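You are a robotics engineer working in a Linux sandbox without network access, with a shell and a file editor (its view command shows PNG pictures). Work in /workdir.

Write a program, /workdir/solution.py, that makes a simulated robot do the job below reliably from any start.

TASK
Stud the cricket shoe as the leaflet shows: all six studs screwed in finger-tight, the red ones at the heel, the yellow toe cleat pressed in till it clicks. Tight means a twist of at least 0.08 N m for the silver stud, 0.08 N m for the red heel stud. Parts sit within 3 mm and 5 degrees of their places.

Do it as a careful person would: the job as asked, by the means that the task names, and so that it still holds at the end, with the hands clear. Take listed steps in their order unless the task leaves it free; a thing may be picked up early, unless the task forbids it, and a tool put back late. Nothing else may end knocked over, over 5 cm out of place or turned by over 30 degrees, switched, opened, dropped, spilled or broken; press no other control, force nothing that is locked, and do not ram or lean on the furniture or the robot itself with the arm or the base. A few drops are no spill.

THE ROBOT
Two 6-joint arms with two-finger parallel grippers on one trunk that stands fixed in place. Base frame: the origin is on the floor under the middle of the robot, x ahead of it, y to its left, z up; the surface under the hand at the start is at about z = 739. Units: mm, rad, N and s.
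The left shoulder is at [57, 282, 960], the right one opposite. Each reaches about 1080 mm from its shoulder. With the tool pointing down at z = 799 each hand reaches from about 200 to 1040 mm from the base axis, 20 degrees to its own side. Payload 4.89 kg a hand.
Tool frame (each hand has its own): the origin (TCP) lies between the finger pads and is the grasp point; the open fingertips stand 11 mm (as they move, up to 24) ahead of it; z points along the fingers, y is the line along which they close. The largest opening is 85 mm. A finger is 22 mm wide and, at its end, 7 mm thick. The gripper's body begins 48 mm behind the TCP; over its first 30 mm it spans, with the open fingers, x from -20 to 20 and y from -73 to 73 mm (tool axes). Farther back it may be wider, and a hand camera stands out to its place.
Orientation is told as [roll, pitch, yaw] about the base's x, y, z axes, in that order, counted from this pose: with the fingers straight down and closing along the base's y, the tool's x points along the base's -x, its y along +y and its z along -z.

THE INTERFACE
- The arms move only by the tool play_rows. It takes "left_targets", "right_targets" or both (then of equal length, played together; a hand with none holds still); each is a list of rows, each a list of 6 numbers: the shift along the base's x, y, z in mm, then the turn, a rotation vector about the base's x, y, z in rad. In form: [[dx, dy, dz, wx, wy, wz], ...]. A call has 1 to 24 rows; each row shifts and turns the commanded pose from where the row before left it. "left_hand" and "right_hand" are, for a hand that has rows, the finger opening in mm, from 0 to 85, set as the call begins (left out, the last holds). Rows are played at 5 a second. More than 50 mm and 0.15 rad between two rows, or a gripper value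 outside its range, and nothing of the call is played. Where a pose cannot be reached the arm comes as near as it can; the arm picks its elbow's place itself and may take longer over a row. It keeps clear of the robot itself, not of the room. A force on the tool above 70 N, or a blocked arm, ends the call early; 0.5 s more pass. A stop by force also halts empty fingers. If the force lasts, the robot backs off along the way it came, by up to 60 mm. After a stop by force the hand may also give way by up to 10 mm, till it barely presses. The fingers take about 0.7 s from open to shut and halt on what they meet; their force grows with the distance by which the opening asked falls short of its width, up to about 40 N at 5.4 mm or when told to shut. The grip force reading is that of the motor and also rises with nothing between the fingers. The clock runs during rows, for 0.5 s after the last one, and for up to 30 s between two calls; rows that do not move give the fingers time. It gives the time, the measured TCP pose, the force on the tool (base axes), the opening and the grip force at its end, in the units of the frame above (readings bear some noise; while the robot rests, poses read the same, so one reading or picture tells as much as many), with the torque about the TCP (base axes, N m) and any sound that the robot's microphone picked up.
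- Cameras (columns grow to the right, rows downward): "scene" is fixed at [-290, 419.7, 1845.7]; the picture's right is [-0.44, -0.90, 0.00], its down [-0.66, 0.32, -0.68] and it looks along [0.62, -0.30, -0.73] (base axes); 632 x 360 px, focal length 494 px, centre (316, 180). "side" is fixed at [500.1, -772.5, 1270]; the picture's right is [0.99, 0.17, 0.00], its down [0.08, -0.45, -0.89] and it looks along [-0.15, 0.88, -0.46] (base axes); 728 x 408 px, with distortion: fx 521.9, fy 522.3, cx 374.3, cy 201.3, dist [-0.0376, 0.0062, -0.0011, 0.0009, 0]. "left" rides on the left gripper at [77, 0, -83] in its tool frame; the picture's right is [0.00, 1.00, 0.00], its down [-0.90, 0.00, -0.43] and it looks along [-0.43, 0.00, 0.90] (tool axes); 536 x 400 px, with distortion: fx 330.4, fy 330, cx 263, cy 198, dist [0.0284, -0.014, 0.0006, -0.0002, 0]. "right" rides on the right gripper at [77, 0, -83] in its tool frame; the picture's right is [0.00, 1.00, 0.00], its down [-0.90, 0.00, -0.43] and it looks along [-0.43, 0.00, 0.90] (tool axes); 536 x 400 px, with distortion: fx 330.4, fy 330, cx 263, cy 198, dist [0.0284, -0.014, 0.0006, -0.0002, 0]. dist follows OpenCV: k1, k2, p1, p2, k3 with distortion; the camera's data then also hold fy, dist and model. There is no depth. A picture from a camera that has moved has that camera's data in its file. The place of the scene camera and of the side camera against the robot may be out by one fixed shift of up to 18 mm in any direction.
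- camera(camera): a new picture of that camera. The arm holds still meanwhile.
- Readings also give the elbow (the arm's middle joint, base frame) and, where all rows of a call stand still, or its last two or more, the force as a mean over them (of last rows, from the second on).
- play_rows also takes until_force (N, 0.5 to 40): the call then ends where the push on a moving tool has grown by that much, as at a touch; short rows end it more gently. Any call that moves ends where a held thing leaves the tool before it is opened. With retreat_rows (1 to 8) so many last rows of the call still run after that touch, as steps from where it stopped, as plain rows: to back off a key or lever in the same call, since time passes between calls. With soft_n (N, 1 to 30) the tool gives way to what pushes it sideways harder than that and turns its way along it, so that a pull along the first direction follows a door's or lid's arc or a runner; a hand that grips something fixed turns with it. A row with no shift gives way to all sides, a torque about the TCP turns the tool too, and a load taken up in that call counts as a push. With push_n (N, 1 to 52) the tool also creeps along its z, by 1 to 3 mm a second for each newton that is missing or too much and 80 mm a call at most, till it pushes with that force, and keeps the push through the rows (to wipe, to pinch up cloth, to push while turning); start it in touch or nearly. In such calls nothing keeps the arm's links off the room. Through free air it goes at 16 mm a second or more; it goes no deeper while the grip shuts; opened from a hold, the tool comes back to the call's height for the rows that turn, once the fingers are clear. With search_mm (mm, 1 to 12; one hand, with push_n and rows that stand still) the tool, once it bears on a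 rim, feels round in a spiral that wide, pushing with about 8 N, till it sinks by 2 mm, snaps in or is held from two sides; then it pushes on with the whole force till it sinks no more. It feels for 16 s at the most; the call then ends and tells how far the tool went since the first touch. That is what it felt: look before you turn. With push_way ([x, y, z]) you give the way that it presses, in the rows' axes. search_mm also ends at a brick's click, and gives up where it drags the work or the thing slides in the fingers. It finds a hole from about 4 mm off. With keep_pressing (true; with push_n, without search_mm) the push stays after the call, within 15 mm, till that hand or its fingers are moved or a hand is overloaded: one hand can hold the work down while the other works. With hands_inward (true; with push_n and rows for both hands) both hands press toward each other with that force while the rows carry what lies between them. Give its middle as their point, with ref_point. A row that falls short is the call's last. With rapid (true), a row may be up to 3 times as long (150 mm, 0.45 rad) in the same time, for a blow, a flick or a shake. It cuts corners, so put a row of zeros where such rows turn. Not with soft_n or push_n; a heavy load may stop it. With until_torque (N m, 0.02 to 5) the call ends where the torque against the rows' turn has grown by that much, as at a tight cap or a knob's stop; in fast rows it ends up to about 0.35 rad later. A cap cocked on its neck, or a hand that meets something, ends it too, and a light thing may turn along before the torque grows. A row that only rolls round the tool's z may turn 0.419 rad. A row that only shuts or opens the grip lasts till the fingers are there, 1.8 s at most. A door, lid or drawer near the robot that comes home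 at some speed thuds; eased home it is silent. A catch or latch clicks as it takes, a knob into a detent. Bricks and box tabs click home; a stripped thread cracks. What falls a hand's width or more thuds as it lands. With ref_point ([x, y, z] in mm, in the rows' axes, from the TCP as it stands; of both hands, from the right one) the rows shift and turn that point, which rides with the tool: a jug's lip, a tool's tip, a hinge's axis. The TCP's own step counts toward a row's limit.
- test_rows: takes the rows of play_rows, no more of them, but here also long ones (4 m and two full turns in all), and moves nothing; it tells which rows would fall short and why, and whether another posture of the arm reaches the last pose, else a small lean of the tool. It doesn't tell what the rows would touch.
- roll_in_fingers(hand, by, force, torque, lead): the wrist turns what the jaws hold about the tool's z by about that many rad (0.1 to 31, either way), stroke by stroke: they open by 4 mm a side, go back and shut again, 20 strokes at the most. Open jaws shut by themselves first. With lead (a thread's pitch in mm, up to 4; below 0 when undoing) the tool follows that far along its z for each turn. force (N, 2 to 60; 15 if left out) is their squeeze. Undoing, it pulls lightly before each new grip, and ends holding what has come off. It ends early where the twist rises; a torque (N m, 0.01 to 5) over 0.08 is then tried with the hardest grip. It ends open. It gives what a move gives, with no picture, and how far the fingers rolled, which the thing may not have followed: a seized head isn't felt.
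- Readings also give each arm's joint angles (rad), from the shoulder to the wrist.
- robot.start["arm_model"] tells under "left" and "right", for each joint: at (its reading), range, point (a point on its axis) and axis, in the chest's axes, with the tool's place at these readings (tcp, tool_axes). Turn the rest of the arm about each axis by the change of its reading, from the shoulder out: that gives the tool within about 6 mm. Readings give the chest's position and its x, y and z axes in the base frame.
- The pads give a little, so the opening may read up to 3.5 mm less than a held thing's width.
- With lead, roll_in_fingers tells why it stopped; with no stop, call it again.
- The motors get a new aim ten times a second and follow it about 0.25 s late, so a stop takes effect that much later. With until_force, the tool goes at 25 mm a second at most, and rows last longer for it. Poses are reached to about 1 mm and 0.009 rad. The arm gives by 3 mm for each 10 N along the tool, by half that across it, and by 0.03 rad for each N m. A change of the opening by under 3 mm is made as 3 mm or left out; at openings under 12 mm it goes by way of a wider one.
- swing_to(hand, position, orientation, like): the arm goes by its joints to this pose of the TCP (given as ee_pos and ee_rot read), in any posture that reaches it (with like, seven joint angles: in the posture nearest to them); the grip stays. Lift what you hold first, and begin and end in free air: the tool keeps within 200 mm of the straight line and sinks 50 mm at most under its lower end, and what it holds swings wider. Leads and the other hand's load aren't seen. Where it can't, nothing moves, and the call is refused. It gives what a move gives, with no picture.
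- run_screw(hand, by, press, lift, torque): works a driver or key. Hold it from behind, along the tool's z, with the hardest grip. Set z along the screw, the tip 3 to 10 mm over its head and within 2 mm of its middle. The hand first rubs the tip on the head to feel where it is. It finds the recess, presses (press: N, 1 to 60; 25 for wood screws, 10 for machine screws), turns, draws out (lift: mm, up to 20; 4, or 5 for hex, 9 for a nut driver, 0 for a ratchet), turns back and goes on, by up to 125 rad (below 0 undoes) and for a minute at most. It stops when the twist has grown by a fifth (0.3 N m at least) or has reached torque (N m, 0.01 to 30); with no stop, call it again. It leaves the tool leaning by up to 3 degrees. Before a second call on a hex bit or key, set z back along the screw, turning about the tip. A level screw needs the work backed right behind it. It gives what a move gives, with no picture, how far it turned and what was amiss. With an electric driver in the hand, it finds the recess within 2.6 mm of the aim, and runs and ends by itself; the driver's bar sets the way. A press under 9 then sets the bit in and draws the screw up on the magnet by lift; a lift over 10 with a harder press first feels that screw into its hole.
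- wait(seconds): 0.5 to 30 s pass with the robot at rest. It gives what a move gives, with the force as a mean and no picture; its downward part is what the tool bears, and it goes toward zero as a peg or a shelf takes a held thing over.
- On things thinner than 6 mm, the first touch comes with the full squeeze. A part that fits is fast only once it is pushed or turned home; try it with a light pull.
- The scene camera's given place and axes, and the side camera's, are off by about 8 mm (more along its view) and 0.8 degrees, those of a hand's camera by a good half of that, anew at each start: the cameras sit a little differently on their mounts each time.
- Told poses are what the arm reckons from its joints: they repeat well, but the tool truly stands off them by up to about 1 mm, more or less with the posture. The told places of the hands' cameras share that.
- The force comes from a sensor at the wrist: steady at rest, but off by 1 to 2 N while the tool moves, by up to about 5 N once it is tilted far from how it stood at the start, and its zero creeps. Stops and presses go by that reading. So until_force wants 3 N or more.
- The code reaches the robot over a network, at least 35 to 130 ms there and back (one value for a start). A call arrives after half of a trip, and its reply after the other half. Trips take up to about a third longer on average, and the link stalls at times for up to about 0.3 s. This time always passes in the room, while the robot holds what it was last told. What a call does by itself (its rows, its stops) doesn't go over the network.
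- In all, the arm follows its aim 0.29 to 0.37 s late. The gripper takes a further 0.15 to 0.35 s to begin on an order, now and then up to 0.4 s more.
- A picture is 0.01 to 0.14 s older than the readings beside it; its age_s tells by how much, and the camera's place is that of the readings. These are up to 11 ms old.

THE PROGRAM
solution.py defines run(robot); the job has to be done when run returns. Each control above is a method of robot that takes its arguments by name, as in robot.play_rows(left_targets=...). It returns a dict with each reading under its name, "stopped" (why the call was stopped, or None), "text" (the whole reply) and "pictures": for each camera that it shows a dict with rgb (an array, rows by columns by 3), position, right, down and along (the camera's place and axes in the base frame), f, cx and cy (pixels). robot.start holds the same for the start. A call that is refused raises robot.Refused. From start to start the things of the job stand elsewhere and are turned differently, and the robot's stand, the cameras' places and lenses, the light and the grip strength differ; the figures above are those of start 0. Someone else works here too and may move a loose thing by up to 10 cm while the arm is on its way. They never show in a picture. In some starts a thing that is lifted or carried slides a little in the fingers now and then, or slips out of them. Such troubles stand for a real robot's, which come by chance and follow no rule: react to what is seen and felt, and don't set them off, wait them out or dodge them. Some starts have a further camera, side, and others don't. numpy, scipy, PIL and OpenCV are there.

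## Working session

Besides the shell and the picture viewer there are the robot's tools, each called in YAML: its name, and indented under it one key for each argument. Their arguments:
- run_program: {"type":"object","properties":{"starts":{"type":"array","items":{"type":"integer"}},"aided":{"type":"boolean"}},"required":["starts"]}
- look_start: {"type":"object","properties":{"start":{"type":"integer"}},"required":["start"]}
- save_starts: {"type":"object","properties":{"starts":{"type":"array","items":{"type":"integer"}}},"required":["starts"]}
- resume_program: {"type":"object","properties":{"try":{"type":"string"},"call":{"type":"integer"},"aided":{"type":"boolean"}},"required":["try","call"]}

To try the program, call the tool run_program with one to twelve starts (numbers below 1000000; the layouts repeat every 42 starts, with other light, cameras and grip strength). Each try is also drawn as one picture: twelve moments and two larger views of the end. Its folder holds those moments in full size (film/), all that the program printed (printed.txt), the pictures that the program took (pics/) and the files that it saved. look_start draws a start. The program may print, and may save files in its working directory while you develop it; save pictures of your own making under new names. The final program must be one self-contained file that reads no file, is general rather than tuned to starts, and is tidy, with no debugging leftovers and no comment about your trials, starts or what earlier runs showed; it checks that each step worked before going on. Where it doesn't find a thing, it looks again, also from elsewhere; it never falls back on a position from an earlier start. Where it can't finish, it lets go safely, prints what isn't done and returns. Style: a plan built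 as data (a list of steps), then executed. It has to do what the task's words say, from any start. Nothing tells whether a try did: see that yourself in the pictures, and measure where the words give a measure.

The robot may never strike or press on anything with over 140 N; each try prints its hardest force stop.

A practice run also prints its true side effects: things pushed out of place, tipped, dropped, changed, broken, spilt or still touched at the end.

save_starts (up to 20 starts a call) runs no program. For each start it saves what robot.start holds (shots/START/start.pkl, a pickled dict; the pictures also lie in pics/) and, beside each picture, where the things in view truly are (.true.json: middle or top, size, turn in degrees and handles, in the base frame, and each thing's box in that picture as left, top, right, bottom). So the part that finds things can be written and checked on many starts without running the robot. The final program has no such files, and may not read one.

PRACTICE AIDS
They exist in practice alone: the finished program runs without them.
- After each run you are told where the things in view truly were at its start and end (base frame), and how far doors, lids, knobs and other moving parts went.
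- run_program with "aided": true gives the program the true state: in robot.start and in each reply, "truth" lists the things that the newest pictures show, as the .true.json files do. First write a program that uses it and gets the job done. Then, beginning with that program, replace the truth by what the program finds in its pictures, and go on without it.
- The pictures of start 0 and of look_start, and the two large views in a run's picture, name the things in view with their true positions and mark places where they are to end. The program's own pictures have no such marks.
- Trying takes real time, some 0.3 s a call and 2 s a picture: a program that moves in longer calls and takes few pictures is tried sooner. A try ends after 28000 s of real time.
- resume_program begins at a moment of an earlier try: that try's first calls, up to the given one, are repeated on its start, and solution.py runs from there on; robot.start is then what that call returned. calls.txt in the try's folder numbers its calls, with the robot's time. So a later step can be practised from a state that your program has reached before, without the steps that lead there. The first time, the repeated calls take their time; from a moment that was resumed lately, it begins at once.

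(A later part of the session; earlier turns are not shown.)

run_program:
  starts: [4207,4210,4217,4220,4221,4222,4223,4224,4225,4226]
  aided: true

```text
start 4207: the program ran to its end; ended at 1563 s after 739 calls; force stops 0; side effects: none; picture: runs/037_start4207/film.png
truly, at the start (base frame, mm): silver stud middle [702.0, 115.0, 760.0], turned -41.0 degrees; silver stud middle [685.0, -95.0, 760.0], turned 21.0 degrees; silver stud middle [694.0, -159.0, 760.0], turned 121.0 degrees; silver stud middle [551.0, -240.0, 760.0], turned -58.0 degrees; red heel stud middle [711.0, -7.0, 759.0], turned -164.0 degrees; red heel stud middle [658.0, -234.0, 758.0], turned -77.0 degrees; yellow toe cleat middle [705.0, -42.0, 757.0], turned 163.0 degrees; long stud block middle [618.0, -179.0, 759.0], turned -93.0 degrees; black riser middle [676.0, -392.0, 771.0], turned -89.0 degrees; orange clamp knob middle [585.0, -397.0, 758.0], turned -93.0 degrees; orange nozzle middle [684.0, 239.0, 794.0], turned -95.0 degrees; dark side brush middle [794.0, -434.0, 766.0], turned -93.0 degrees; flat tread brush middle [588.0, -528.0, 770.0], turned -95.0 degrees; short stud block middle [630.0, 51.0, 759.0], turned -93.0 degrees
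truly, at the end (base frame, mm): silver stud middle [790.0, -153.0, 926.0], turned 130.0 degrees; silver stud middle [736.0, -150.0, 926.0], turned 50.0 degrees; silver stud middle [798.0, -106.0, 926.0], turned -45.0 degrees; silver stud middle [737.0, -102.0, 926.0], turned 92.0 degrees; red heel stud middle [751.0, 14.0, 929.0], turned -141.0 degrees; red heel stud middle [796.0, 12.0, 929.0], turned -117.0 degrees; yellow toe cleat middle [760.0, -195.0, 926.0], turned -84.0 degrees
The shoe is studded.

start 4210: the program ran to its end; ended at 1161 s after 578 calls; force stops 0; side effects: none; picture: runs/037_start4210/film.png
truly, at the start (base frame, mm): silver stud middle [713.0, 105.0, 752.0], turned 143.0 degrees; silver stud middle [671.0, -99.0, 751.0], turned 82.0 degrees; silver stud middle [555.0, -89.0, 752.0], turned 127.0 degrees; silver stud middle [606.0, -263.0, 752.0], turned 86.0 degrees; red heel stud middle [632.0, 48.0, 767.0], turned -97.0 degrees; red heel stud middle [670.0, -163.0, 750.0], turned 22.0 degrees; yellow toe cleat middle [569.0, 56.0, 750.0], turned 61.0 degrees; long stud block middle [614.0, -136.0, 751.0], turned -96.0 degrees; black riser middle [653.0, -348.0, 764.0], turned -93.0 degrees; orange clamp knob middle [563.0, -347.0, 751.0], turned -97.0 degrees
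truly, at the end (base frame, mm): silver stud middle [732.0, -62.0, 919.0], turned 17.0 degrees; silver stud middle [675.0, 202.0, 751.0], turned 85.0 degrees; silver stud middle [793.0, -69.0, 919.0], turned -45.0 degrees; silver stud middle [782.0, -116.0, 919.0], turned -167.0 degrees; red heel stud middle [632.0, 48.0, 767.0], turned -97.0 degrees; red heel stud middle [670.0, -163.0, 750.0], turned 22.0 degrees; yellow toe cleat middle [569.0, 56.0, 750.0], turned 61.0 degrees
silver stud in the near front socket: no silver part is where one was seen.
silver stud in the near front socket: the left hand was stopped: stopped in row 7 (left hand): the held thing left the tool.
silver stud in the near front socket: the left hand was stopped: stopped in row 12 (left hand): the held thing left the tool.
silver stud in the near front socket: no loose silver part is to be seen.
Not done: set a silver stud in the near front socket; tighten the near front stud; inspect the near front stud; set a red stud in

start 4217: the program ran to its end; ended at 1968 s after 961 calls; force stops 0; side effects: none; picture: runs/037_start4217/film.png
truly, at the start (base frame, mm): silver stud middle [805.0, 123.0, 746.0], turned -50.0 degrees; silver stud middle [808.0, -54.0, 746.0], turned 173.0 degrees; silver stud middle [775.0, -114.0, 746.0], turned 24.0 degrees; silver stud middle [653.0, -248.0, 746.0], turned 37.0 degrees; red heel stud middle [680.0, 81.0, 744.0], turned 88.0 degrees; red heel stud middle [760.0, -165.0, 744.0], turned 58.0 degrees; yellow toe cleat middle [763.0, 62.0, 744.0], turned 103.0 degrees; orange nozzle middle [790.0, 291.0, 780.0], turned -96.0 degrees; orange nozzle middle [839.0, 363.0, 780.0], turned -96.0 degrees; filter hood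 middle [753.0, 473.0, 747.0], turned -94.0 degrees
truly, at the end (base frame, mm): silver stud middle [900.0, -54.0, 912.0], turned 52.0 degrees; silver stud middle [839.0, -50.0, 912.0], turned -36.0 degrees; silver stud middle [891.0, -102.0, 912.0], turned 110.0 degrees; silver stud middle [838.0, -98.0, 912.0], turned -158.0 degrees; red heel stud middle [854.0, 66.0, 915.0], turned -135.0 degrees; red heel stud middle [899.0, 63.0, 915.0], turned -53.0 degrees; yellow toe cleat middle [861.0, -143.0, 912.0], turned -158.0 degrees
silver stud in the far ball socket: no silver part is where one was seen.
red stud in the far heel socket: the left hand was stopped: stopped in row 8 (left hand): the held thing left the tool.
red stud in the near heel socket: the left hand was stopped: stopped in row 3 (left hand): the held thing left the tool.
The shoe is studded.

start 4220: the program ran to its end; ended at 1358 s after 638 calls; force stops 0; side effects: none; picture: runs/037_start4220/film.png
truly, at the start (base frame, mm): silver stud middle [625.0, 153.0, 752.0], turned -140.0 degrees; silver stud middle [590.0, -88.0, 752.0], turned -111.0 degrees; silver stud middle [602.0, -125.0, 752.0], turned -19.0 degrees; silver stud middle [621.0, -287.0, 752.0], turned -176.0 degrees; red heel stud middle [607.0, 97.0, 750.0], turned -27.0 degrees; red heel stud middle [707.0, -162.0, 750.0], turned 100.0 degrees; yellow toe cleat middle [741.0, 54.0, 750.0], turned -70.0 degrees; long stud block middle [672.0, -156.0, 751.0], turned -92.0 degrees; orange clamp knob middle [643.0, -375.0, 751.0], turned -92.0 degrees; black riser middle [734.0, -369.0, 764.0], turned -88.0 degrees
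truly, at the end (base frame, mm): silver stud middle [844.0, -128.0, 918.0], turned 72.0 degrees; silver stud middle [790.0, -126.0, 918.0], turned 133.0 degrees; silver stud middle [790.0, -78.0, 918.0], turned -165.0 degrees; silver stud middle [851.0, -80.0, 918.0], turned 75.0 degrees; red heel stud middle [848.0, 37.0, 921.0], turned -175.0 degrees; red heel stud middle [802.0, 39.0, 921.0], turned -57.0 degrees; yellow toe cleat middle [815.0, -170.0, 918.0], turned 160.0 degrees
The shoe is studded.

start 4221: the program ran to its end; ended at 1999 s after 933 calls; force stops 0; side effects: none; picture: runs/037_start4221/film.png
truly, at the start (base frame, mm): silver stud middle [675.0, 180.0, 751.0], turned 124.0 degrees; silver stud middle [630.0, -58.0, 752.0], turned 118.0 degrees; silver stud middle [579.0, -133.0, 752.0], turned 138.0 degrees; silver stud middle [576.0, -248.0, 752.0], turned -9.0 degrees; red heel stud middle [610.0, 59.0, 750.0], turned -166.0 degrees; red heel stud middle [620.0, -160.0, 750.0], turned 64.0 degrees; yellow toe cleat middle [630.0, -18.0, 750.0], turned 54.0 degrees; orange nozzle middle [737.0, 243.0, 786.0], turned -96.0 degrees; orange nozzle middle [788.0, 314.0, 786.0], turned -96.0 degrees; long stud block middle [661.0, -173.0, 751.0], turned -94.0 degrees; orange clamp knob middle [624.0, -391.0, 751.0], turned -94.0 degrees; filter hood middle [703.0, 425.0, 753.0], turned -94.0 degrees; black riser middle [715.0, -388.0, 764.0], turned -90.0 degrees; short stud block middle [704.0, 77.0, 751.0], turned -72.0 degrees; long air duct middle [914.0, 299.0, 803.0], turned -91.0 degrees; short air duct middle [908.0, 229.0, 775.0], turned -91.0 degrees
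truly, at the end (base frame, mm): silver stud middle [843.0, -104.0, 919.0], turned -168.0 degrees; silver stud middle [781.0, -147.0, 919.0], turned 70.0 degrees; silver stud middle [834.0, -152.0, 919.0], turned -50.0 degrees; silver stud middle [782.0, -99.0, 919.0], turned 15.0 degrees; red heel stud middle [844.0, 13.0, 921.0], turned 177.0 degrees; red heel stud middle [798.0, 17.0, 921.0], turned -27.0 degrees; yellow toe cleat middle [803.0, -192.0, 918.0], turned 158.0 degrees
silver stud in the far ball socket: the right hand was stopped: stopped in row 10 (right hand): the held thing left the tool.
silver stud in the near ball socket: the right hand was stopped: stopped in row 4 (right hand): the held thing left the tool.
silver stud in the near ball socket: the right hand was stopped: stopped in row 15 (right hand): the held thing left the tool.
silver stud in the near front socket: the right hand was stopped: stopped in row 5 (right hand): the held thing left the tool.
The shoe is studded.

start 4222: the program ran to its end; ended at 1224 s after 566 calls; force stops 0; side effects: none; picture: runs/037_start4222/film.png
truly, at the start (base frame, mm): silver stud middle [358.0, 114.0, 748.0], turned 19.0 degrees; silver stud middle [360.0, -28.0, 748.0], turned 136.0 degrees; silver stud middle [482.0, -128.0, 748.0], turned 21.0 degrees; silver stud middle [448.0, -224.0, 748.0], turned 5.0 degrees; red heel stud middle [347.0, 47.0, 746.0], turned -125.0 degrees; red heel stud middle [334.0, -135.0, 746.0], turned 148.0 degrees; yellow toe cleat middle [495.0, 15.0, 746.0], turned 140.0 degrees; stud leaflet middle [791.0, -188.0, 871.0], turned -88.0 degrees; long stud block middle [404.0, -169.0, 747.0], turned -94.0 degrees; orange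 nozzle middle [477.0, 247.0, 782.0], turned -96.0 degrees; orange nozzle middle [527.0, 319.0, 782.0], turned -96.0 degrees; long air duct middle [654.0, 305.0, 799.0], turned -91.0 degrees; black riser middle [460.0, -383.0, 760.0], turned -90.0 degrees; short air duct middle [649.0, 235.0, 771.0], turned -91.0 degrees; dark side brush middle [577.0, -427.0, 754.0], turned -94.0 degrees
truly, at the end (base frame, mm): silver stud middle [586.0, -99.0, 915.0], turned 144.0 degrees; silver stud middle [578.0, -146.0, 915.0], turned -157.0 degrees; silver stud middle [525.0, -94.0, 915.0], turned 143.0 degrees; silver stud middle [524.0, -142.0, 915.0], turned 140.0 degrees; red heel stud middle [540.0, 22.0, 917.0], turned -86.0 degrees; red heel stud middle [586.0, 19.0, 917.0], turned -26.0 degrees; yellow toe cleat middle [547.0, -187.0, 914.0], turned 113.0 degrees; flat tread brush middle [370.0, -517.0, 758.0], turned -96.0 degrees
The shoe is studded.

start 4223: the program ran to its end; ended at 1829 s after 825 calls; force stops 0; side effects: none; picture: runs/037_start4223/film.png
truly, at the start (base frame, mm): silver stud middle [304.0, 189.0, 742.0], turned 46.0 degrees; silver stud middle [327.0, -27.0, 740.0], turned -76.0 degrees; silver stud middle [385.0, -78.0, 754.0], turned -100.0 degrees; silver stud middle [304.0, -211.0, 742.0], turned -83.0 degrees; red heel stud middle [286.0, 132.0, 740.0], turned -98.0 degrees; red heel stud middle [310.0, -136.0, 740.0], turned -96.0 degrees; yellow toe cleat middle [429.0, 89.0, 739.0], turned -1.0 degrees; stud leaflet middle [727.0, -37.0, 865.0], turned -103.0 degrees; long air duct middle [589.0, 361.0, 792.0], turned -88.0 degrees; orange nozzle middle [463.0, 369.0, 776.0], turned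 -93.0 degrees; long stud block middle [381.0, -100.0, 741.0], turned -100.0 degrees; short air duct middle [588.0, 291.0, 765.0], turned -88.0 degrees; orange nozzle middle [416.0, 295.0, 776.0], turned -93.0 degrees; black riser middle [429.0, -336.0, 753.0], turned -87.0 degrees; dark side brush middle [548.0, -374.0, 748.0], turned -91.0 degrees; boot warmer base middle [538.0, 532.0, 760.0], turned -91.0 degrees
truly, at the end (base frame, mm): silver stud middle [535.0, -93.0, 908.0], turned -160.0 degrees; silver stud middle [480.0, -44.0, 908.0], turned 86.0 degrees; silver stud middle [481.0, -92.0, 908.0], turned -40.0 degrees; silver stud middle [541.0, -45.0, 908.0], turned 88.0 degrees; red heel stud middle [536.0, 72.0, 911.0], turned -83.0 degrees; red heel stud middle [490.0, 73.0, 911.0], turned 156.0 degrees; yellow toe cleat middle [506.0, -136.0, 908.0], turned 118.0 degrees
red stud in the near heel socket: the left hand was stopped: stopped in row 16 (left hand): the held thing left the tool.
red stud in the near heel socket: the left hand was stopped: stopped in row 5 (left hand): the held thing left the tool.
red stud in the near heel socket: the right hand was stopped: stopped in row 15 (right hand): the held thing left the tool.
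The shoe is studded.

start 4224: the program ran to its end; ended at 1379 s after 624 calls; force stops 0; side effects: none; picture: runs/037_start4224/film.png
truly, at the start (base frame, mm): silver stud middle [378.0, 175.0, 758.0], turned -69.0 degrees; silver stud middle [282.0, -91.0, 758.0], turned 133.0 degrees; silver stud middle [313.0, -166.0, 758.0], turned 48.0 degrees; silver stud middle [294.0, -256.0, 758.0], turned 62.0 degrees; red heel stud middle [432.0, 64.0, 756.0], turned 128.0 degrees; red heel stud middle [434.0, -175.0, 756.0], turned 24.0 degrees; yellow toe cleat middle [327.0, -5.0, 755.0], turned -1.0 degrees; long air duct middle [550.0, 343.0, 808.0], turned -84.0 degrees; stud leaflet middle [705.0, -86.0, 881.0], turned -87.0 degrees; orange nozzle middle [423.0, 342.0, 792.0], turned -89.0 degrees; orange nozzle middle [382.0, 265.0, 792.0], turned -89.0 degrees; short air duct middle [554.0, 273.0, 781.0], turned -84.0 degrees; black riser middle [440.0, -363.0, 769.0], turned -83.0 degrees
truly, at the end (base frame, mm): silver stud middle [471.0, -68.0, 924.0], turned 149.0 degrees; silver stud middle [532.0, -65.0, 924.0], turned -35.0 degrees; silver stud middle [475.0, -116.0, 924.0], turned 141.0 degrees; silver stud middle [529.0, -114.0, 924.0], turned -98.0 degrees; red heel stud middle [472.0, 49.0, 927.0], turned -25.0 degrees; red heel stud middle [518.0, 51.0, 927.0], turned -87.0 degrees; yellow toe cleat middle [503.0, -158.0, 924.0], turned -110.0 degrees; flat tread brush middle [367.0, -507.0, 768.0], turned -89.0 degrees; boot warmer base middle [487.0, 510.0, 776.0], turned -87.0 degrees; charcoal filter middle [319.0, 562.0, 773.0], turned -83.0 degrees; orange nozzle middle [423.0, 342.0, 792.0], turned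 -89.0 degrees; filter hood middle [325.0, 442.0, 758.0], turned -87.0 degrees
The shoe is studded.

start 4225: the program ran to its end; ended at 1662 s after 808 calls; force stops 1, the hardest at 70 N; side effects: none; picture: runs/037_start4225/film.png
truly, at the start (base frame, mm): silver stud middle [810.0, 147.0, 747.0], turned 21.0 degrees; silver stud middle [836.0, -114.0, 747.0], turned -156.0 degrees; silver stud middle [960.0, -84.0, 747.0], turned 166.0 degrees; silver stud middle [929.0, -208.0, 747.0], turned -86.0 degrees; red heel stud middle [738.0, -3.0, 745.0], turned -133.0 degrees; red heel stud middle [978.0, -137.0, 745.0], turned -173.0 degrees; yellow toe cleat middle [863.0, 60.0, 745.0], turned 103.0 degrees; orange nozzle middle [656.0, 247.0, 781.0], turned -52.0 degrees; orange nozzle middle [642.0, 333.0, 781.0], turned -52.0 degrees; filter hood middle [504.0, 354.0, 748.0], turned -50.0 degrees
truly, at the end (base frame, mm): silver stud middle [1091.0, -99.0, 746.0], turned 0.0 degrees; silver stud middle [1001.0, 33.0, 914.0], turned -142.0 degrees; silver stud middle [974.0, 73.0, 914.0], turned 91.0 degrees; silver stud middle [1041.0, -10.0, 747.0], turned 169.0 degrees; red heel stud middle [738.0, -3.0, 745.0], turned -133.0 degrees; red heel stud middle [978.0, -137.0, 745.0], turned -173.0 degrees; yellow toe cleat middle [863.0, 60.0, 745.0], turned 103.0 degrees; charcoal filter middle [427.0, 446.0, 762.0], turned -46.0 degrees
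silver stud in the far ball socket: the right hand was stopped: stopped in row 7 (right hand): the held thing left the tool.
silver stud in the near ball socket: the silver part does not sit straight in the fingers.
silver stud in the near ball socket: the right hand was stopped: stopped in row 7 (right hand): the force on the tool passed its l
silver stud in the near ball socket: no hand can get at the silver part.
Not done: set a silver stud in the near ball socket; tighten the near ball stud; inspect the near ball stud; set a silver stud in

start 4226: the program ran to its end; ended at 1291 s after 593 calls; force stops 0; side effects: none; picture: runs/037_start4226/film.png
truly, at the start (base frame, mm): silver stud middle [564.0, 173.0, 750.0], turned -179.0 degrees; silver stud middle [667.0, -30.0, 750.0], turned -124.0 degrees; silver stud middle [664.0, -157.0, 749.0], turned 70.0 degrees; silver stud middle [552.0, -192.0, 750.0], turned 128.0 degrees; red heel stud middle [585.0, 116.0, 748.0], turned -101.0 degrees; red heel stud middle [561.0, -157.0, 748.0], turned 169.0 degrees; yellow toe cleat middle [580.0, 85.0, 748.0], turned 120.0 degrees; orange nozzle middle [700.0, 282.0, 784.0], turned -98.0 degrees; short stud block middle [636.0, 98.0, 749.0], turned -96.0 degrees; long stud block middle [627.0, -143.0, 749.0], turned -108.0 degrees; orange nozzle middle [753.0, 352.0, 784.0], turned -98.0 degrees; orange clamp knob middle [566.0, -347.0, 749.0], turned -96.0 degrees
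truly, at the end (base frame, mm): silver stud middle [794.0, -68.0, 917.0], turned 77.0 degrees; silver stud middle [784.0, -115.0, 917.0], turned 15.0 degrees; silver stud middle [730.0, -109.0, 917.0], turned -90.0 degrees; silver stud middle [734.0, -61.0, 917.0], turned -28.0 degrees; red heel stud middle [754.0, 54.0, 919.0], turned 102.0 degrees; red heel stud middle [799.0, 49.0, 919.0], turned -137.0 degrees; yellow toe cleat middle [751.0, -155.0, 916.0], turned 164.0 degrees
The shoe is studded.
```

```bash
cd /workdir && ls && ls runs | tail -15 && wc -l src/*.py && cat runs/037_start4225/trace.txt | tail -120
```

```text
dev
pics
runs
sets
shots
solution.py
src
start0
036_start4215
036_start4216
036_start4217
036_start4218
036_start4219
037_start4207
037_start4210
037_start4217
037_start4220
037_start4221
037_start4222
037_start4223
037_start4224
037_start4225
037_start4226
  261 src/a_base.py
  418 src/b_world.py
   95 src/c_shoe.py
  183 src/d_survey.py
  194 src/e_pose.py
  221 src/f_plan.py
  142 src/g_fasten.py
  289 src/h_job.py
   38 src/z_run.py
 1841 total
PRINT Trying to set a silver stud in the near ball socket: no hand can get at the silver part.
===== near ball 1447.2
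727 1459.4 r travel<look_from<close_views 24 [969.0, -154.6, 897.1] [0.621, 0.434, -1.14] F [1.5, 0.0, -1.0] Tz 0.16 w 85.0 0.0 stops so far: 1, the hardest at 70 N
728 1462.3 r travel<look_from<close_views 11 [995.9, -87.6, 825.7] [0.002, 0.808, -2.095] F [0.3, -0.1, -0.7] Tz 0.09 w 85.0 0.1 stops so far: 1, the hardest at 70 N
729 camera right view 131
730 1464.3 r travel<look_from<close_views 6 [895.2, -49.5, 847.5] [0.91, 0.614, -1.646] F [1.1, 0.7, -1.5] Tz -0.01 w 85.0 0.0 stops so far: 1, the hardest at 70 N
731 camera right view 132
732 1465.9 r travel<look_from<close_views 4 [967.1, -78.6, 811.3] [0.492, 0.866, -1.798] F [0.7, 0.4, -0.4] Tz 0.07 w 85.0 0.0 stops so far: 1, the hardest at 70 N
733 camera right view 133
   > fit_part silver [1040.95  -10.48  746.33] tilt 178 match 0.41 off guess [-2.14 -0.53 -0.87]
PRINT Trying to set a silver stud in the near ball socket: no hand can get at the silver part.
===== near ball 1465.9
734 1473.4 r travel<look_from<close_views 5 [1039.8, -136.2, 846.2] [0.26, 0.471, -1.988] F [-0.5, -0.3, -1.1] Tz 0.0 w 85.0 0.2 stops so far: 1, the hardest at 70 N
735 camera right view 134
736 1476.6 r travel<look_from<close_views 12 [1060.3, -135.6, 803.0] [0.705, -0.124, -0.967] F [0.4, 0.2, -0.4] Tz 0.01 w 85.0 0.2 stops so far: 1, the hardest at 70 N
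737 camera right view 135
738 1482.4 r travel<look_from<close_views 24 [1032.7, -120.7, 846.8] [-0.548, -0.017, 2.004] F [-0.3, -0.5, -1.1] Tz 0.03 w 85.0 0.1 stops so far: 1, the hardest at 70 N
739 camera right view 136
   > fit_part silver [1091.    -97.2   744.82] tilt 101 match 0.41 off guess [-0.29 -0.06 -2.38]
PRINT Trying to set a silver stud in the near ball socket: no hand can get at the silver part.
===== near ball 1482.4
740 1494.5 r travel<look_from<close_views 24 [985.1, -117.1, 856.3] [0.587, 0.23, -0.934] F [-0.2, -1.2, -0.9] Tz 0.07 w 85.0 0.1 stops so far: 1, the hardest at 70 N
741 1497.0 r travel<look_from<close_views 9 [996.7, -87.8, 826.6] [0.002, 0.803, -2.093] F [1.2, -1.1, -0.5] Tz 0.2 w 85.0 0.0 stops so far: 1, the hardest at 70 N
742 camera right view 137
743 1499.0 r travel<look_from<close_views 6 [894.7, -49.1, 847.4] [0.911, 0.614, -1.65] F [-0.2, -0.4, -1.3] Tz 0.05 w 85.0 0.0 stops so far: 1, the hardest at 70 N
744 camera right view 138
745 1500.6 r travel<look_from<close_views 4 [966.6, -79.1, 811.2] [0.483, 0.867, -1.806] F [-0.1, -0.3, -0.4] Tz 0.07 w 85.0 0.1 stops so far: 1, the hardest at 70 N
746 camera right view 139
   > fit_part silver [1041.1   -10.42  746.06] tilt 178 match 0.41 off guess [-1.99 -0.47 -1.14]
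PRINT Trying to set a silver stud in the near ball socket: no hand can get at the silver part.
===== near ball 1500.6
747 1507.9 r travel<look_from<close_views 5 [1039.8, -135.9, 846.1] [0.26, 0.473, -1.992] F [-0.5, -0.8, -0.4] Tz 0.03 w 85.0 0.1 stops so far: 1, the hardest at 70 N
748 camera right view 140
749 1511.2 r travel<look_from<close_views 12 [1060.0, -135.7, 802.6] [0.708, -0.131, -0.967] F [-0.4, -0.5, -1.7] Tz 0.04 w 85.0 0.0 stops so far: 1, the hardest at 70 N
750 camera right view 141
751 1517.2 r travel<look_from<close_views 24 [1032.9, -121.1, 845.9] [-0.548, -0.017, 2.0] F [-0.2, -0.4, -1.3] Tz 0.03 w 85.0 0.1 stops so far: 1, the hardest at 70 N
752 1518.1 r travel<look_from<close_views 1 [1033.3, -121.2, 847.0] [-0.548, -0.019, 1.998] F [-0.3, -0.6, -1.3] Tz 0.04 w 85.0 0.0 stops so far: 1, the hardest at 70 N
753 camera right view 142
   > fit_part silver [1090.91  -97.22  744.91] tilt 100 match 0.42 off guess [-0.38 -0.08 -2.29]
PRINT Trying to set a silver stud in the near ball socket: no hand can get at the silver part.
===== near ball 1518.1
754 1529.8 r travel<look_from<close_views 24 [962.0, -183.7, 950.2] [0.187, 0.096, -1.222] F [0.0, 0.0, -1.1] Tz -0.02 w 85.0 0.1 stops so far: 1, the hardest at 70 N
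755 1532.5 r travel<look_from<close_views 10 [996.4, -87.8, 826.1] [0.002, 0.805, -2.093] F [0.7, -0.4, -0.6] Tz 0.14 w 85.0 0.1 stops so far: 1, the hardest at 70 N
756 camera right view 143
757 1534.5 r travel<look_from<close_views 6 [894.6, -49.1, 846.9] [0.909, 0.616, -1.646] F [1.0, 0.5, -1.4] Tz 0.01 w 85.0 0.0 stops so far: 1, the hardest at 70 N
758 camera right view 144
759 1536.1 r travel<look_from<close_views 4 [966.9, -79.0, 811.2] [0.492, 0.866, -1.801] F [0.2, -0.4, -0.8] Tz 0.09 w 85.0 0.0 stops so far: 1, the hardest at 70 N
760 camera right view 145
   > fit_part silver [1041.41  -10.26  745.68] tilt 179 match 0.43 off guess [-1.67 -0.31 -1.52]
PRINT Trying to set a silver stud in the near ball socket: no hand can get at the silver part.
===== near ball 1536.1
761 1543.5 r travel<look_from<close_views 5 [1040.1, -135.3, 846.1] [0.26, 0.466, -1.991] F [-0.4, -0.3, -2.0] Tz 0.0 w 85.0 0.1 stops so far: 1, the hardest at 70 N
762 camera right view 146
763 1546.8 r travel<look_from<close_views 12 [1060.4, -136.0, 802.3] [0.709, -0.124, -0.963] F [0.3, -0.5, -1.2] Tz 0.08 w 85.0 0.1 stops so far: 1, the hardest at 70 N
764 camera right view 147
765 1552.7 r travel<look_from<close_views 24 [1033.2, -120.3, 846.6] [-0.552, -0.014, 2.0] F [0.3, 0.0, -1.8] Tz 0.02 w 85.0 0.3 stops so far: 1, the hardest at 70 N
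766 1553.6 r travel<look_from<close_views 1 [1033.3, -120.5, 846.8] [-0.552, -0.016, 1.998] F [0.3, 0.0, -1.9] Tz 0.02 w 85.0 0.1 stops so far: 1, the hardest at 70 N
767 camera right view 148
   > fit_part silver [1090.81  -97.21  745.07] tilt 101 match 0.40 off guess [-0.49 -0.06 -2.13]
PRINT Trying to set a silver stud in the near ball socket: no hand can get at the silver part.
===== near ball 1553.6
768 1565.3 r travel<look_from<close_views 24 [931.2, -141.9, 927.8] [0.252, 0.237, -1.269] F [0.5, -0.5, -0.9] Tz 0.03 w 85.0 0.0 stops so far: 1, the hardest at 70 N
769 1567.8 r travel<look_from<close_views 9 [996.5, -87.8, 825.9] [-0.003, 0.805, -2.093] F [0.6, -1.2, -1.0] Tz 0.14 w 85.0 0.0 stops so far: 1, the hardest at 70 N
770 camera right view 149
771 1569.8 r travel<look_from<close_views 6 [895.5, -49.3, 846.7] [0.904, 0.616, -1.651] F [1.2, -0.3, -1.5] Tz 0.12 w 85.0 0.1 stops so far: 1, the hardest at 70 N
772 camera right view 150
773 1571.4 r travel<look_from<close_views 4 [916.3, -108.5, 834.5] [0.74, 0.982, -1.601] F [1.6, 0.9, -0.9] Tz 0.09 w 85.0 0.1 stops so far: 1, the hardest at 70 N
774 camera right view 151
   > fit_part silver [1040.92  -10.25  746.18] tilt 179 match 0.42 off guess [-3.71 -1.57 -1.02]
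PRINT Trying to set a silver stud in the near ball socket: no hand can get at the silver part.
===== near ball 1571.4
775 1579.5 r travel<look_from<close_views 7 [1007.1, -119.0, 827.6] [0.302, 0.721, -2.459] F [-0.6, 0.0, -1.9] Tz -0.01 w 85.0 0.1 stops so far: 1, the hardest at 70 N
776 camera right view 152
777 1581.9 r travel<look_from<close_views 8 [1019.5, -219.8, 858.1] [0.009, 0.995, -2.086] F [1.1, 0.5, 0.2] Tz 0.13 w 85.0 0.0 stops so far: 1, the hardest at 70 N
778 camera right view 153
779 1585.1 r travel<look_from<close_views 12 [1060.1, -136.0, 802.5] [0.707, -0.126, -0.963] F [-0.5, -0.5, -1.5] Tz 0.04 w 85.0 0.0 stops so far: 1, the hardest at 70 N
780 camera right view 154
   > fit_part silver [1090.94  -97.29  744.81] tilt 100 match 0.36 off guess [-0.36 -0.14 -2.39]
PRINT Trying to set a silver stud in the near ball socket: no hand can get at the silver part.
===== near ball 1585.1
781 1594.4 r travel<look_from<close_views 13 [996.3, -88.0, 826.1] [-0.005, 0.808, -2.099] F [1.3, -1.1, -0.4] Tz 0.19 w 85.0 0.0 stops so far: 1, the hardest at 70 N
782 camera right view 155
783 1596.4 r travel<look_from<close_views 6 [895.1, -48.7, 847.4] [0.911, 0.611, -1.648] F [1.1, 0.3, -0.6] Tz 0.03 w 85.0 0.0 stops so far: 1, the hardest at 70 N
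784 camera right view 156
785 1598.0 r travel<look_from<close_views 4 [916.1, -108.0, 835.7] [0.737, 0.981, -1.604] F [1.9, 0.7, -0.4] Tz 0.13 w 85.0 0.0 stops so far: 1, the hardest at 70 N
786 camera right view 157
   > fit_part silver [1041.26  -10.39  746.06] tilt 178 match 0.40 off guess [-3.37 -1.72 -1.14]
PRINT Trying to set a silver stud in the near ball socket: no hand can get at the silver part.
===== near ball 1598.0
787 1605.8 r travel<look_from<close_views 6 [1039.6, -135.5, 846.0] [0.26, 0.468, -1.993] F [-0.3, -0.3, -1.2] Tz 0.01 w 85.0 0.0 stops so far: 1, the hardest at 70 N
788 camera right view 158
789 1609.1 r travel<look_from<close_views 12 [1060.5, -135.6, 802.0] [0.71, -0.124, -0.967] F [0.5, -0.1, -1.1] Tz 0.06 w 85.0 0.1 stops so far: 1, the hardest at 70 N
790 camera right view 159
791 1615.1 r travel<look_from<close_views 24 [1032.5, -121.0, 846.7] [-0.55, -0.012, 2.002] F [-0.3, -0.6, -1.8] Tz 0.02 w 85.0 0.0 stops so far: 1, the hardest at 70 N
792 1616.0 r travel<look_from<close_views 1 [1032.5, -121.2, 846.8] [-0.55, -0.014, 1.999] F [-0.3, -0.6, -1.8] Tz 0.02 w 85.0 0.0 stops so far: 1, the hardest at 70 N
793 camera right view 160
   > fit_part silver [1090.85  -97.25  745.24] tilt 100 match 0.42 off guess [-0.44 -0.11 -1.96]
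PRINT Trying to set a silver stud in the near ball socket: no hand can get at the silver part.
===== near ball 1616.0
794 1627.9 r travel<look_from<close_views 24 [996.2, -123.4, 852.3] [0.586, 0.234, -0.939] F [0.4, -0.9, -0.9] Tz 0.09 w 85.0 0.1 stops so far: 1, the hardest at 70 N
795 1630.4 r travel<look_from<close_views 9 [996.5, -87.8, 826.1] [0.001, 0.805, -2.093] F [1.5, -1.1, -1.5] Tz 0.21 w 85.0 0.1 stops so far: 1, the hardest at 70 N
796 camera right view 161
797 1632.4 r travel<look_from<close_views 6 [895.1, -50.0, 846.3] [0.907, 0.618, -1.642] F [0.8, 0.3, -2.4] Tz 0.04 w 85.0 0.1 stops so far: 1, the hardest at 70 N
798 camera right view 162
799 1634.1 r travel<look_from<close_views 4 [916.3, -108.2, 835.2] [0.731, 0.984, -1.611] F [1.0, 0.0, -0.8] Tz 0.14 w 85.0 0.1 stops so far: 1, the hardest at 70 N
800 camera right view 163
   > fit_part silver [1041.25  -10.27  745.79] tilt 178 match 0.42 off guess [-3.38 -1.59 -1.41]
PRINT Trying to set a silver stud in the near ball socket: no hand can get at the silver part.
===== near ball 1634.1
801 1641.6 r travel<look_from<close_views 6 [1039.7, -135.8, 846.4] [0.264, 0.469, -1.989] F [-0.1, -0.9, -1.3] Tz 0.06 w 85.0 0.1 stops so far: 1, the hardest at 70 N
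802 camera right view 164
803 1644.6 r travel<look_from<close_views 11 [1060.1, -135.8, 803.2] [0.703, -0.124, -0.967] F [0.2, -0.6, -1.6] Tz 0.07 w 85.0 0.0 stops so far: 1, the hardest at 70 N
804 camera right view 165
805 1650.7 r travel<look_from<close_views 24 [1032.6, -120.4, 846.6] [-0.548, -0.014, 2.005] F [-0.3, -1.0, -2.0] Tz 0.07 w 85.0 0.1 stops so far: 1, the hardest at 70 N
806 1651.5 r travel<look_from<close_views 1 [1032.8, -120.3, 847.1] [-0.548, -0.014, 2.004] F [-0.2, -0.9, -2.2] Tz 0.06 w 85.0 0.0 stops so far: 1, the hardest at 70 N
807 camera right view 166
   > fit_part silver [1090.81  -97.37  745.01] tilt 101 match 0.40 off guess [-0.49 -0.22 -2.19]
PRINT Trying to set a silver stud in the near ball socket: no hand can get at the silver part.
808 1662.0 r travel<park<clear_hands 21 [389.7, -499.2, 1200.0] [0.0, 0.001, 0.0] F [0.2, -0.2, -1.4] Tz -0.03 w 85.0 0.1 stops so far: 1, the hardest at 70 N
PRINT Not done: set a silver stud in the near ball socket; tighten the near ball stud; inspect the near ball stud; set a silver stud in the near front socket; tighten the near front stud; inspect the near front stud; set a red stud in the far heel socket; tighten the far heel stud; inspect the far heel stud; set a red stud in the near heel socket; tighten the near heel stud; inspect the near heel stud; set a yellow cleat in the toe socket; press home the toe cleat; inspect the toe cleat
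```

```bash
cd /workdir && cat src/a_base.py src/z_run.py
```

```text
"""Stud a cricket shoe: screw in four silver and two red studs, then press in the toe cleat.

Everything is found with the hand cameras, which are first calibrated on the shoe's sockets.
A part that lies on its side is stood up before it is fitted. Lengths are in mm, angles in
rad, and a pose is a 4 x 4 matrix in the base frame.
"""
import heapq
from collections import namedtuple
from dataclasses import dataclass
from functools import lru_cache
from itertools import combinations, permutations, product

import cv2
import numpy as np
from scipy import ndimage
from scipy.optimize import least_squares
from scipy.spatial.transform import Rotation

# ---------------------------------------------------------------- shapes of the things

# The shoe's frame lies on the table under the middle of the sockets, with x toward the toe.
SOCKETS = {
    "near ball": (6.99, -29.44), "far ball": (6.41, 31.45),
    "near front": (54.91, -27.0), "far front": (54.38, 26.93),
    "near heel": (-109.87, -23.63), "far heel": (-110.33, 22.34),
    "toe": (97.52, -0.64),
}
SOCKET_HEIGHT = 172.0
SOCKET_POINTS = np.array([(*xy, SOCKET_HEIGHT) for xy in SOCKETS.values()])
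SHANK_PATCH = (-51.0, 1.0)
# Along the shoe: x, half the width at the sole, half the width at the underside, height of that.
SHOE_SECTIONS = np.array([(-155, 10, 8, 42), (-145, 26, 14, 42), (-125, 40, 28, 54), (-100, 44, 36, 58),
                          (-45, 44, 34, 58), (-20, 47, 26, 58), (0, 50, 22, 67), (40, 53, 20, 89),
                          (80, 46, 20, 103), (105, 31, 18, 112), (122, 12, 8, 120)], float)
SHOE_WELT = 138.0       # height from which the shoe has its full width
STAND_POST = -94.0      # its place along the shoe
STAND_PLATE = ((-65.5, 0.0), (160.0, 100.0, 11.0))
PLATE_BOLTS = [(x, y, 13.0) for x in (-65.0, 65.0) for y in (-36.0, 36.0)]
BLOCK_LENGTHS, BLOCK_WIDTH, BLOCK_HEIGHT = (175.0, 130.0), 44.0, 18.0
TALLEST_THING, LEAFLET_SLOPE = 275.0, 2.1
ROUGH_TABLE_Z = 739.0

# A part is a stack of pieces, each (from, to, radius there, radius here), measured from the
# tip of its stem. A stud's third piece is six-sided, with that radius at its corners.
Shape = namedtuple("Shape", "pieces threaded resting_tilts")
STUD_BASE = [(0, 5.5, 2.3, 2.3), (5.5, 7, 8.85, 8.85), (7, 16, 8.66, 8.66)]
SHAPES = {
    "silver": Shape(np.array(STUD_BASE + [(16, 19.3, 6.8, 5)]), True, np.radians([0, 37, 99, 127, 180])),
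    "red": Shape(np.array(STUD_BASE + [(16, 24.3, 6.7, 4.7)]), True, np.radians([0, 37, 99, 113, 180])),
    "yellow": Shape(np.array([(0, 5, 2.4, 2.4), (5, 14.8, 7.3, 7.3), (14.8, 18, 7.3, 4.9)]), False,
                    np.radians([0, 43, 90, 126, 180])),
}
WAIST = 11.5        # from the tip of a part's stem to where it is held

TIP = 24.3          # fingertips ahead of the TCP when the jaws are nearly shut
PAD = 11.0          # half the width of a finger pad
WIDEST_OPENING = 85.0
EMPTY = 12.0        # jaws that shut further than this hold no part
UP = np.array([0.0, 0.0, 1.0])
FINGERS_DOWN = np.diag([-1.0, 1.0, -1.0])


class Trouble(Exception):
    """A step did not go as planned; it may be tried again."""


# ---------------------------------------------------------------- geometry

def norm(v):
    return np.linalg.norm(v, axis=-1)


def unit(v):
    return v / np.maximum(norm(v), 1e-9)[..., None]


def dot(a, b):
    return np.sum(a * b, axis=-1)


def wrap(angle, period=2 * np.pi):
    return (angle + period / 2) % period - period / 2


def ramp(value, none, full):
    return np.clip((value - none) / (full - none), 0, 1)


def heading(angle):
    return np.stack([np.cos(angle), np.sin(angle), np.zeros_like(angle)], axis=-1)


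def grid(*axes):
    """All combinations of the axes' values, one to a row."""
    return np.stack(np.meshgrid(*axes, indexing="ij"), axis=-1).reshape(-1, len(axes)).astype(float)


def square(half, step):
    """Rows and columns of level points around the origin."""
    offsets = np.arange(-half, half + step / 2, step)
    return grid(offsets, offsets, [0]).reshape(len(offsets), len(offsets), 3)


def turn(vector):
    vector = np.array(vector, float)
    return Rotation.from_rotvec(vector.reshape(-1, 3)).as_matrix().reshape(vector.shape + (3,))


def turn_between(start, end):
    """Rotation vectors, in base axes, that take poses `start` to poses `end`."""
    return Rotation.from_matrix(end[..., :3, :3] @ np.swapaxes(start[..., :3, :3], -1, -2)).as_rotvec()


def swing(start, end):
    """The smallest rotation vector that takes one direction to another."""
    axis = np.cross(start, end)
    return unit(axis) * np.arctan2(norm(axis), dot(start, end))[..., None]


def pose(position=(0, 0, 0), axes=np.eye(3)):
    position = np.asarray(position, float)
    result = np.zeros(np.broadcast_shapes(position.shape[:-1], axes.shape[:-2]) + (4, 4))
    result[..., :3, :3], result[..., :3, 3], result[..., 3, 3] = axes, position, 1
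    return result


def yawed(position, yaw):
    return pose(position, turn(np.multiply.outer(yaw, UP)))


def shifted(frame, by):
    return pose(frame[..., :3, 3] + by, frame[..., :3, :3])


def place_of(frame):
    return frame[..., :3, 3]


def apply(frame, points):
    """Points (n x 3) of a frame, or of each of many frames, in the frame's parent."""
    return np.asarray(points, float) @ np.swapaxes(frame[..., :3, :3], -1, -2) + frame[..., None, :3, 3]


def within(frame, points):
    """Points of the parent as seen in one frame."""
    return (points - frame[:3, 3]) @ frame[:3, :3]


def box_distance(frame, size, points):
    """Distance from points to a box that stands on its frame's origin."""
    excess = np.abs(within(frame, points) - UP * size[2] / 2) - np.asarray(size) / 2
    return norm(np.maximum(excess, 0)) + np.minimum(excess.max(axis=-1), 0)


def outline_distance(frame, size, points):
    """The same as seen from above."""
    excess = np.abs(within(frame, points)[..., :2]) - np.asarray(size[:2]) / 2
    return norm(np.maximum(excess, 0)) + np.minimum(excess.max(axis=-1), 0)


# ---------------------------------------------------------------- the robot's own shape

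ARM_BASE = np.array([60.0, -420.0, 960.0])      # of the right arm; the left is its mirror image
UPPER_ARM, FOREARM, WRIST_OFFSET, WRIST_LINK, TOOL_LENGTH = 425.0, 392.0, 134.0, 100.0, 242.0
JOINT_RANGE = np.array([(-2.0, 2.0), (-1.3, 1.85), (0.16, 2.7), (0.3, 4.3), (0.3, 2.53), (-2.98, 2.98)])
JOINT_RESERVE = np.array([0.1, 0.1, 0.12, 0.1, 0.03, 0.12])
LINK_RADII = np.array([60, 62, 70, 48, 48, 50, 75, 75, 62, 80], float)
TRUNK = [(pose((60, 0, 700)), (230, 1080, 100)), (pose((-35, 0, 700)), (80, 80, 700)),
         (pose((0, 0, 1380)), (200, 260, 200)),
         (pose((60, 420, 700)), (150, 150, 340)), (pose((60, -420, 700)), (150, 150, 340))]
CAMERA_MOUNT = pose((77.0, 0, -82.6), turn((0, -0.4445, 0)) @ turn((0, 0, np.pi / 2)))
# Straight edges of the wide open fingers that their camera sees against the background.
FINGER_EDGES = np.array([np.multiply(ends, (1, sign, 1)) for sign in (1, -1) for ends in (
    [(-5, 42.6, 11.35), (5, 42.6, 11.35)], [(-11, 42.6, -14), (-11, 42.6, 2)], [(9.6, 44.2, 9.6), (9.6, 47.8, 9.6)])])


def mirror(side):
    return np.array([1.0, 1.0 if side == "right" else -1.0, 1.0])


def solve_arm(side, tools):
    """For tool poses: joint angles, centres of balls that cover the links, and reachability."""
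    flip = mirror(side)
    x, z = tools[..., :3, 0] * flip, tools[..., :3, 2] * flip
    wrist = place_of(tools) * flip - TOOL_LENGTH * z - ARM_BASE
    radius = np.maximum(norm(wrist[..., :2]), WRIST_OFFSET)
    pan = np.arctan2(wrist[..., 1], wrist[..., 0]) - np.arcsin(WRIST_OFFSET / radius)
    ahead, aside = heading(pan), heading(pan + np.pi / 2)
    link = unit(np.cross(z, aside))
    bend = wrist - WRIST_LINK * link
    out, high = dot(bend, ahead), bend[..., 2]
    elbow = np.arccos(np.clip((out ** 2 + high ** 2 - UPPER_ARM ** 2 - FOREARM ** 2)
                              / (2 * UPPER_ARM * FOREARM), -1, 1))
    lift = np.arctan2(out, high) - np.arctan2(FOREARM * np.sin(elbow), UPPER_ARM + FOREARM * np.cos(elbow))
    joints = np.stack([pan, lift, elbow, lift + elbow + np.arctan2(link[..., 2], dot(link, ahead)),
                       np.arccos(np.clip(dot(z, aside), -1, 1)),
                       np.arctan2(dot(np.cross(x, link), z), -dot(link, x))], axis=-1)
    knee = UPPER_ARM * (np.sin(lift)[..., None] * ahead + np.cos(lift)[..., None] * UP)
    end, offset = bend - 127 * aside, WRIST_OFFSET * aside
    balls = [wrist, bend] + [end + (knee - end) * t for t in (0, 0.25, 0.5, 0.75, 1)]
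    balls += [knee + offset, knee / 2 + offset, offset]
    reachable = np.all((joints > JOINT_RANGE[:, 0]) & (joints < JOINT_RANGE[:, 1]), axis=-1) & (radius > 220)
    return joints, (np.stack(balls, axis=-2) + ARM_BASE) * flip, reachable


def hand_shape(opening):
    """Balls (x, y, z, radius) in the tool frame that cover the hand; the fingertips are points."""
    half = opening / 2
    tip = TIP - np.interp(opening, (18, 30, 50, 85), (0, 0.8, 3.3, 13.3))
    finger = [(x, half + y, tip - z, 0) for x, y, z in
              product(np.linspace(-PAD, PAD, 5), (0, 7), (0, 6, 13, 21, 30))]
    finger += [(x, half + 13.5, tip - z, 0) for x, z in product((-7.5, 0, 7.5), (5, 13, 21, 30))]
    finger += [(0, half + 8, tip - 48, 18), (0, half + 24, tip - 50, 12), (0, half / 2 + 43, -50, 13),
               (0, 60 + half / 6, -73, 13), (0, half / 2 + 10, -48, 21), (0, 22, -78, 26)]
    body = [(0, 0, -122, 45), (0, 0, -155, 43), (0, 0, -195, 45), (-43, 0, -95, 24),
            (-43, 0, -113, 24), (81, 0, -102, 24), (55, 0, -118, 14)]
    return np.vstack([finger, np.multiply(finger, (1, -1, 1, 1)), body])


# ---------------------------------------------------------------- pictures

class View:
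    """A picture together with its camera's lens and pose."""

    def __init__(self, picture, tool=None, opening=None):
        self.raw = np.asarray(picture["rgb"], np.uint8)
        self.lens = np.array([[picture["f"], 0, picture["cx"]],
                              [0, picture.get("fy", picture["f"]), picture["cy"]], [0, 0, 1]])
        self.distortion = np.array(picture.get("dist", np.zeros(5)), float)
        axes = np.array([picture["right"], picture["down"], picture["along"]], float).T
        self.told = pose(picture["position"], Rotation.from_matrix(axes).as_matrix())
        self.frame = self.told
        self.tool, self.opening = tool, opening

    @property
    def rgb(self):
        return np.float32(self.raw)

    def project(self, points):
        local = within(self.frame, points)
        depth = np.maximum(local[..., 2], 1.0)
        x, y = np.clip(local[..., 0] / depth, -1.3, 1.3), np.clip(local[..., 1] / depth, -1.3, 1.3)
        k1, k2, p1, p2, k3 = self.distortion
        r2 = x * x + y * y
        gain = 1 + r2 * (k1 + r2 * (k2 + r2 * k3)) + 2 * (p1 * y + p2 * x)
        return np.stack([self.lens[0, 0] * (x * gain + p2 * r2) + self.lens[0, 2],
                         self.lens[1, 1] * (y * gain + p1 * r2) + self.lens[1, 2]], axis=-1)

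    def rays(self, pixels):
        pixels = np.array(pixels, float).reshape(-1, 1, 2)
        flat = cv2.undistortPoints(pixels, self.lens, self.distortion).reshape(-1, 2)
        return unit(np.c_[flat, np.ones(len(flat))] @ self.frame[:3, :3].T)

    def on_level(self, pixels, z):
        rays, eye = self.rays(pixels), place_of(self.frame)
        return eye + rays * ((z - eye[2]) / np.minimum(rays[:, 2], -1e-3))[:, None]

    def sample(self, image, points):
        """Values of an image made from this picture at points (rows x columns x 3); 0 outside."""
        return cv2.remap(np.asarray(image, np.float32), self.project(points).astype(np.float32),
                         None, cv2.INTER_LINEAR)


# ---------------------------------------------------------------- the plan

Step = namedtuple("Step", "what action arguments tries")
LEAFLET = [("silver", "far ball"), ("silver", "far front"), ("silver", "near ball"), ("silver", "near front"),
           ("red", "far heel"), ("red", "near heel"), ("yellow", "toe")]


def build_plan():
    plan = [Step("find the shoe", Job.find_shoe, (), 2),
            Step("survey with the left hand", Job.survey, ("left",), 4),
            Step("survey with the right hand", Job.survey, ("right",), 4),
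            Step("map the table", Job.map_table, (), 1)]
    for kind, socket in LEAFLET:
        thing, fasten = ("stud", "tighten") if SHAPES[kind].threaded else ("cleat", "press home")
        plan += [Step(f"set a {kind} {thing} in the {socket} socket", Job.set_in, (kind, socket), 22),
                 Step(f"{fasten} the {socket} {thing}", Job.fasten, (), 3),
                 Step(f"inspect the {socket} {thing}", Job.inspect, (socket,), 2)]
    return plan + [Step("clear the hands", Job.clear_hands, (), 4)]


def attempt(job, step):
    for _ in range(step.tries):
        try:
            step.action(job, *step.arguments)
            return True
        except (Trouble, ValueError) as trouble:    # a fit to pictures that show nothing raises the latter
            print(f"Trying to {step.what}: {trouble}.")
    return False


def run(robot):
    job, (*work, finish) = Job(robot), build_plan()
    while work and attempt(job, work[0]):
        work.pop(0)
    undone = work if attempt(job, finish) else work + [finish]
    print("Not done: " + "; ".join(step.what for step in undone) if undone else "The shoe is studded.")
```

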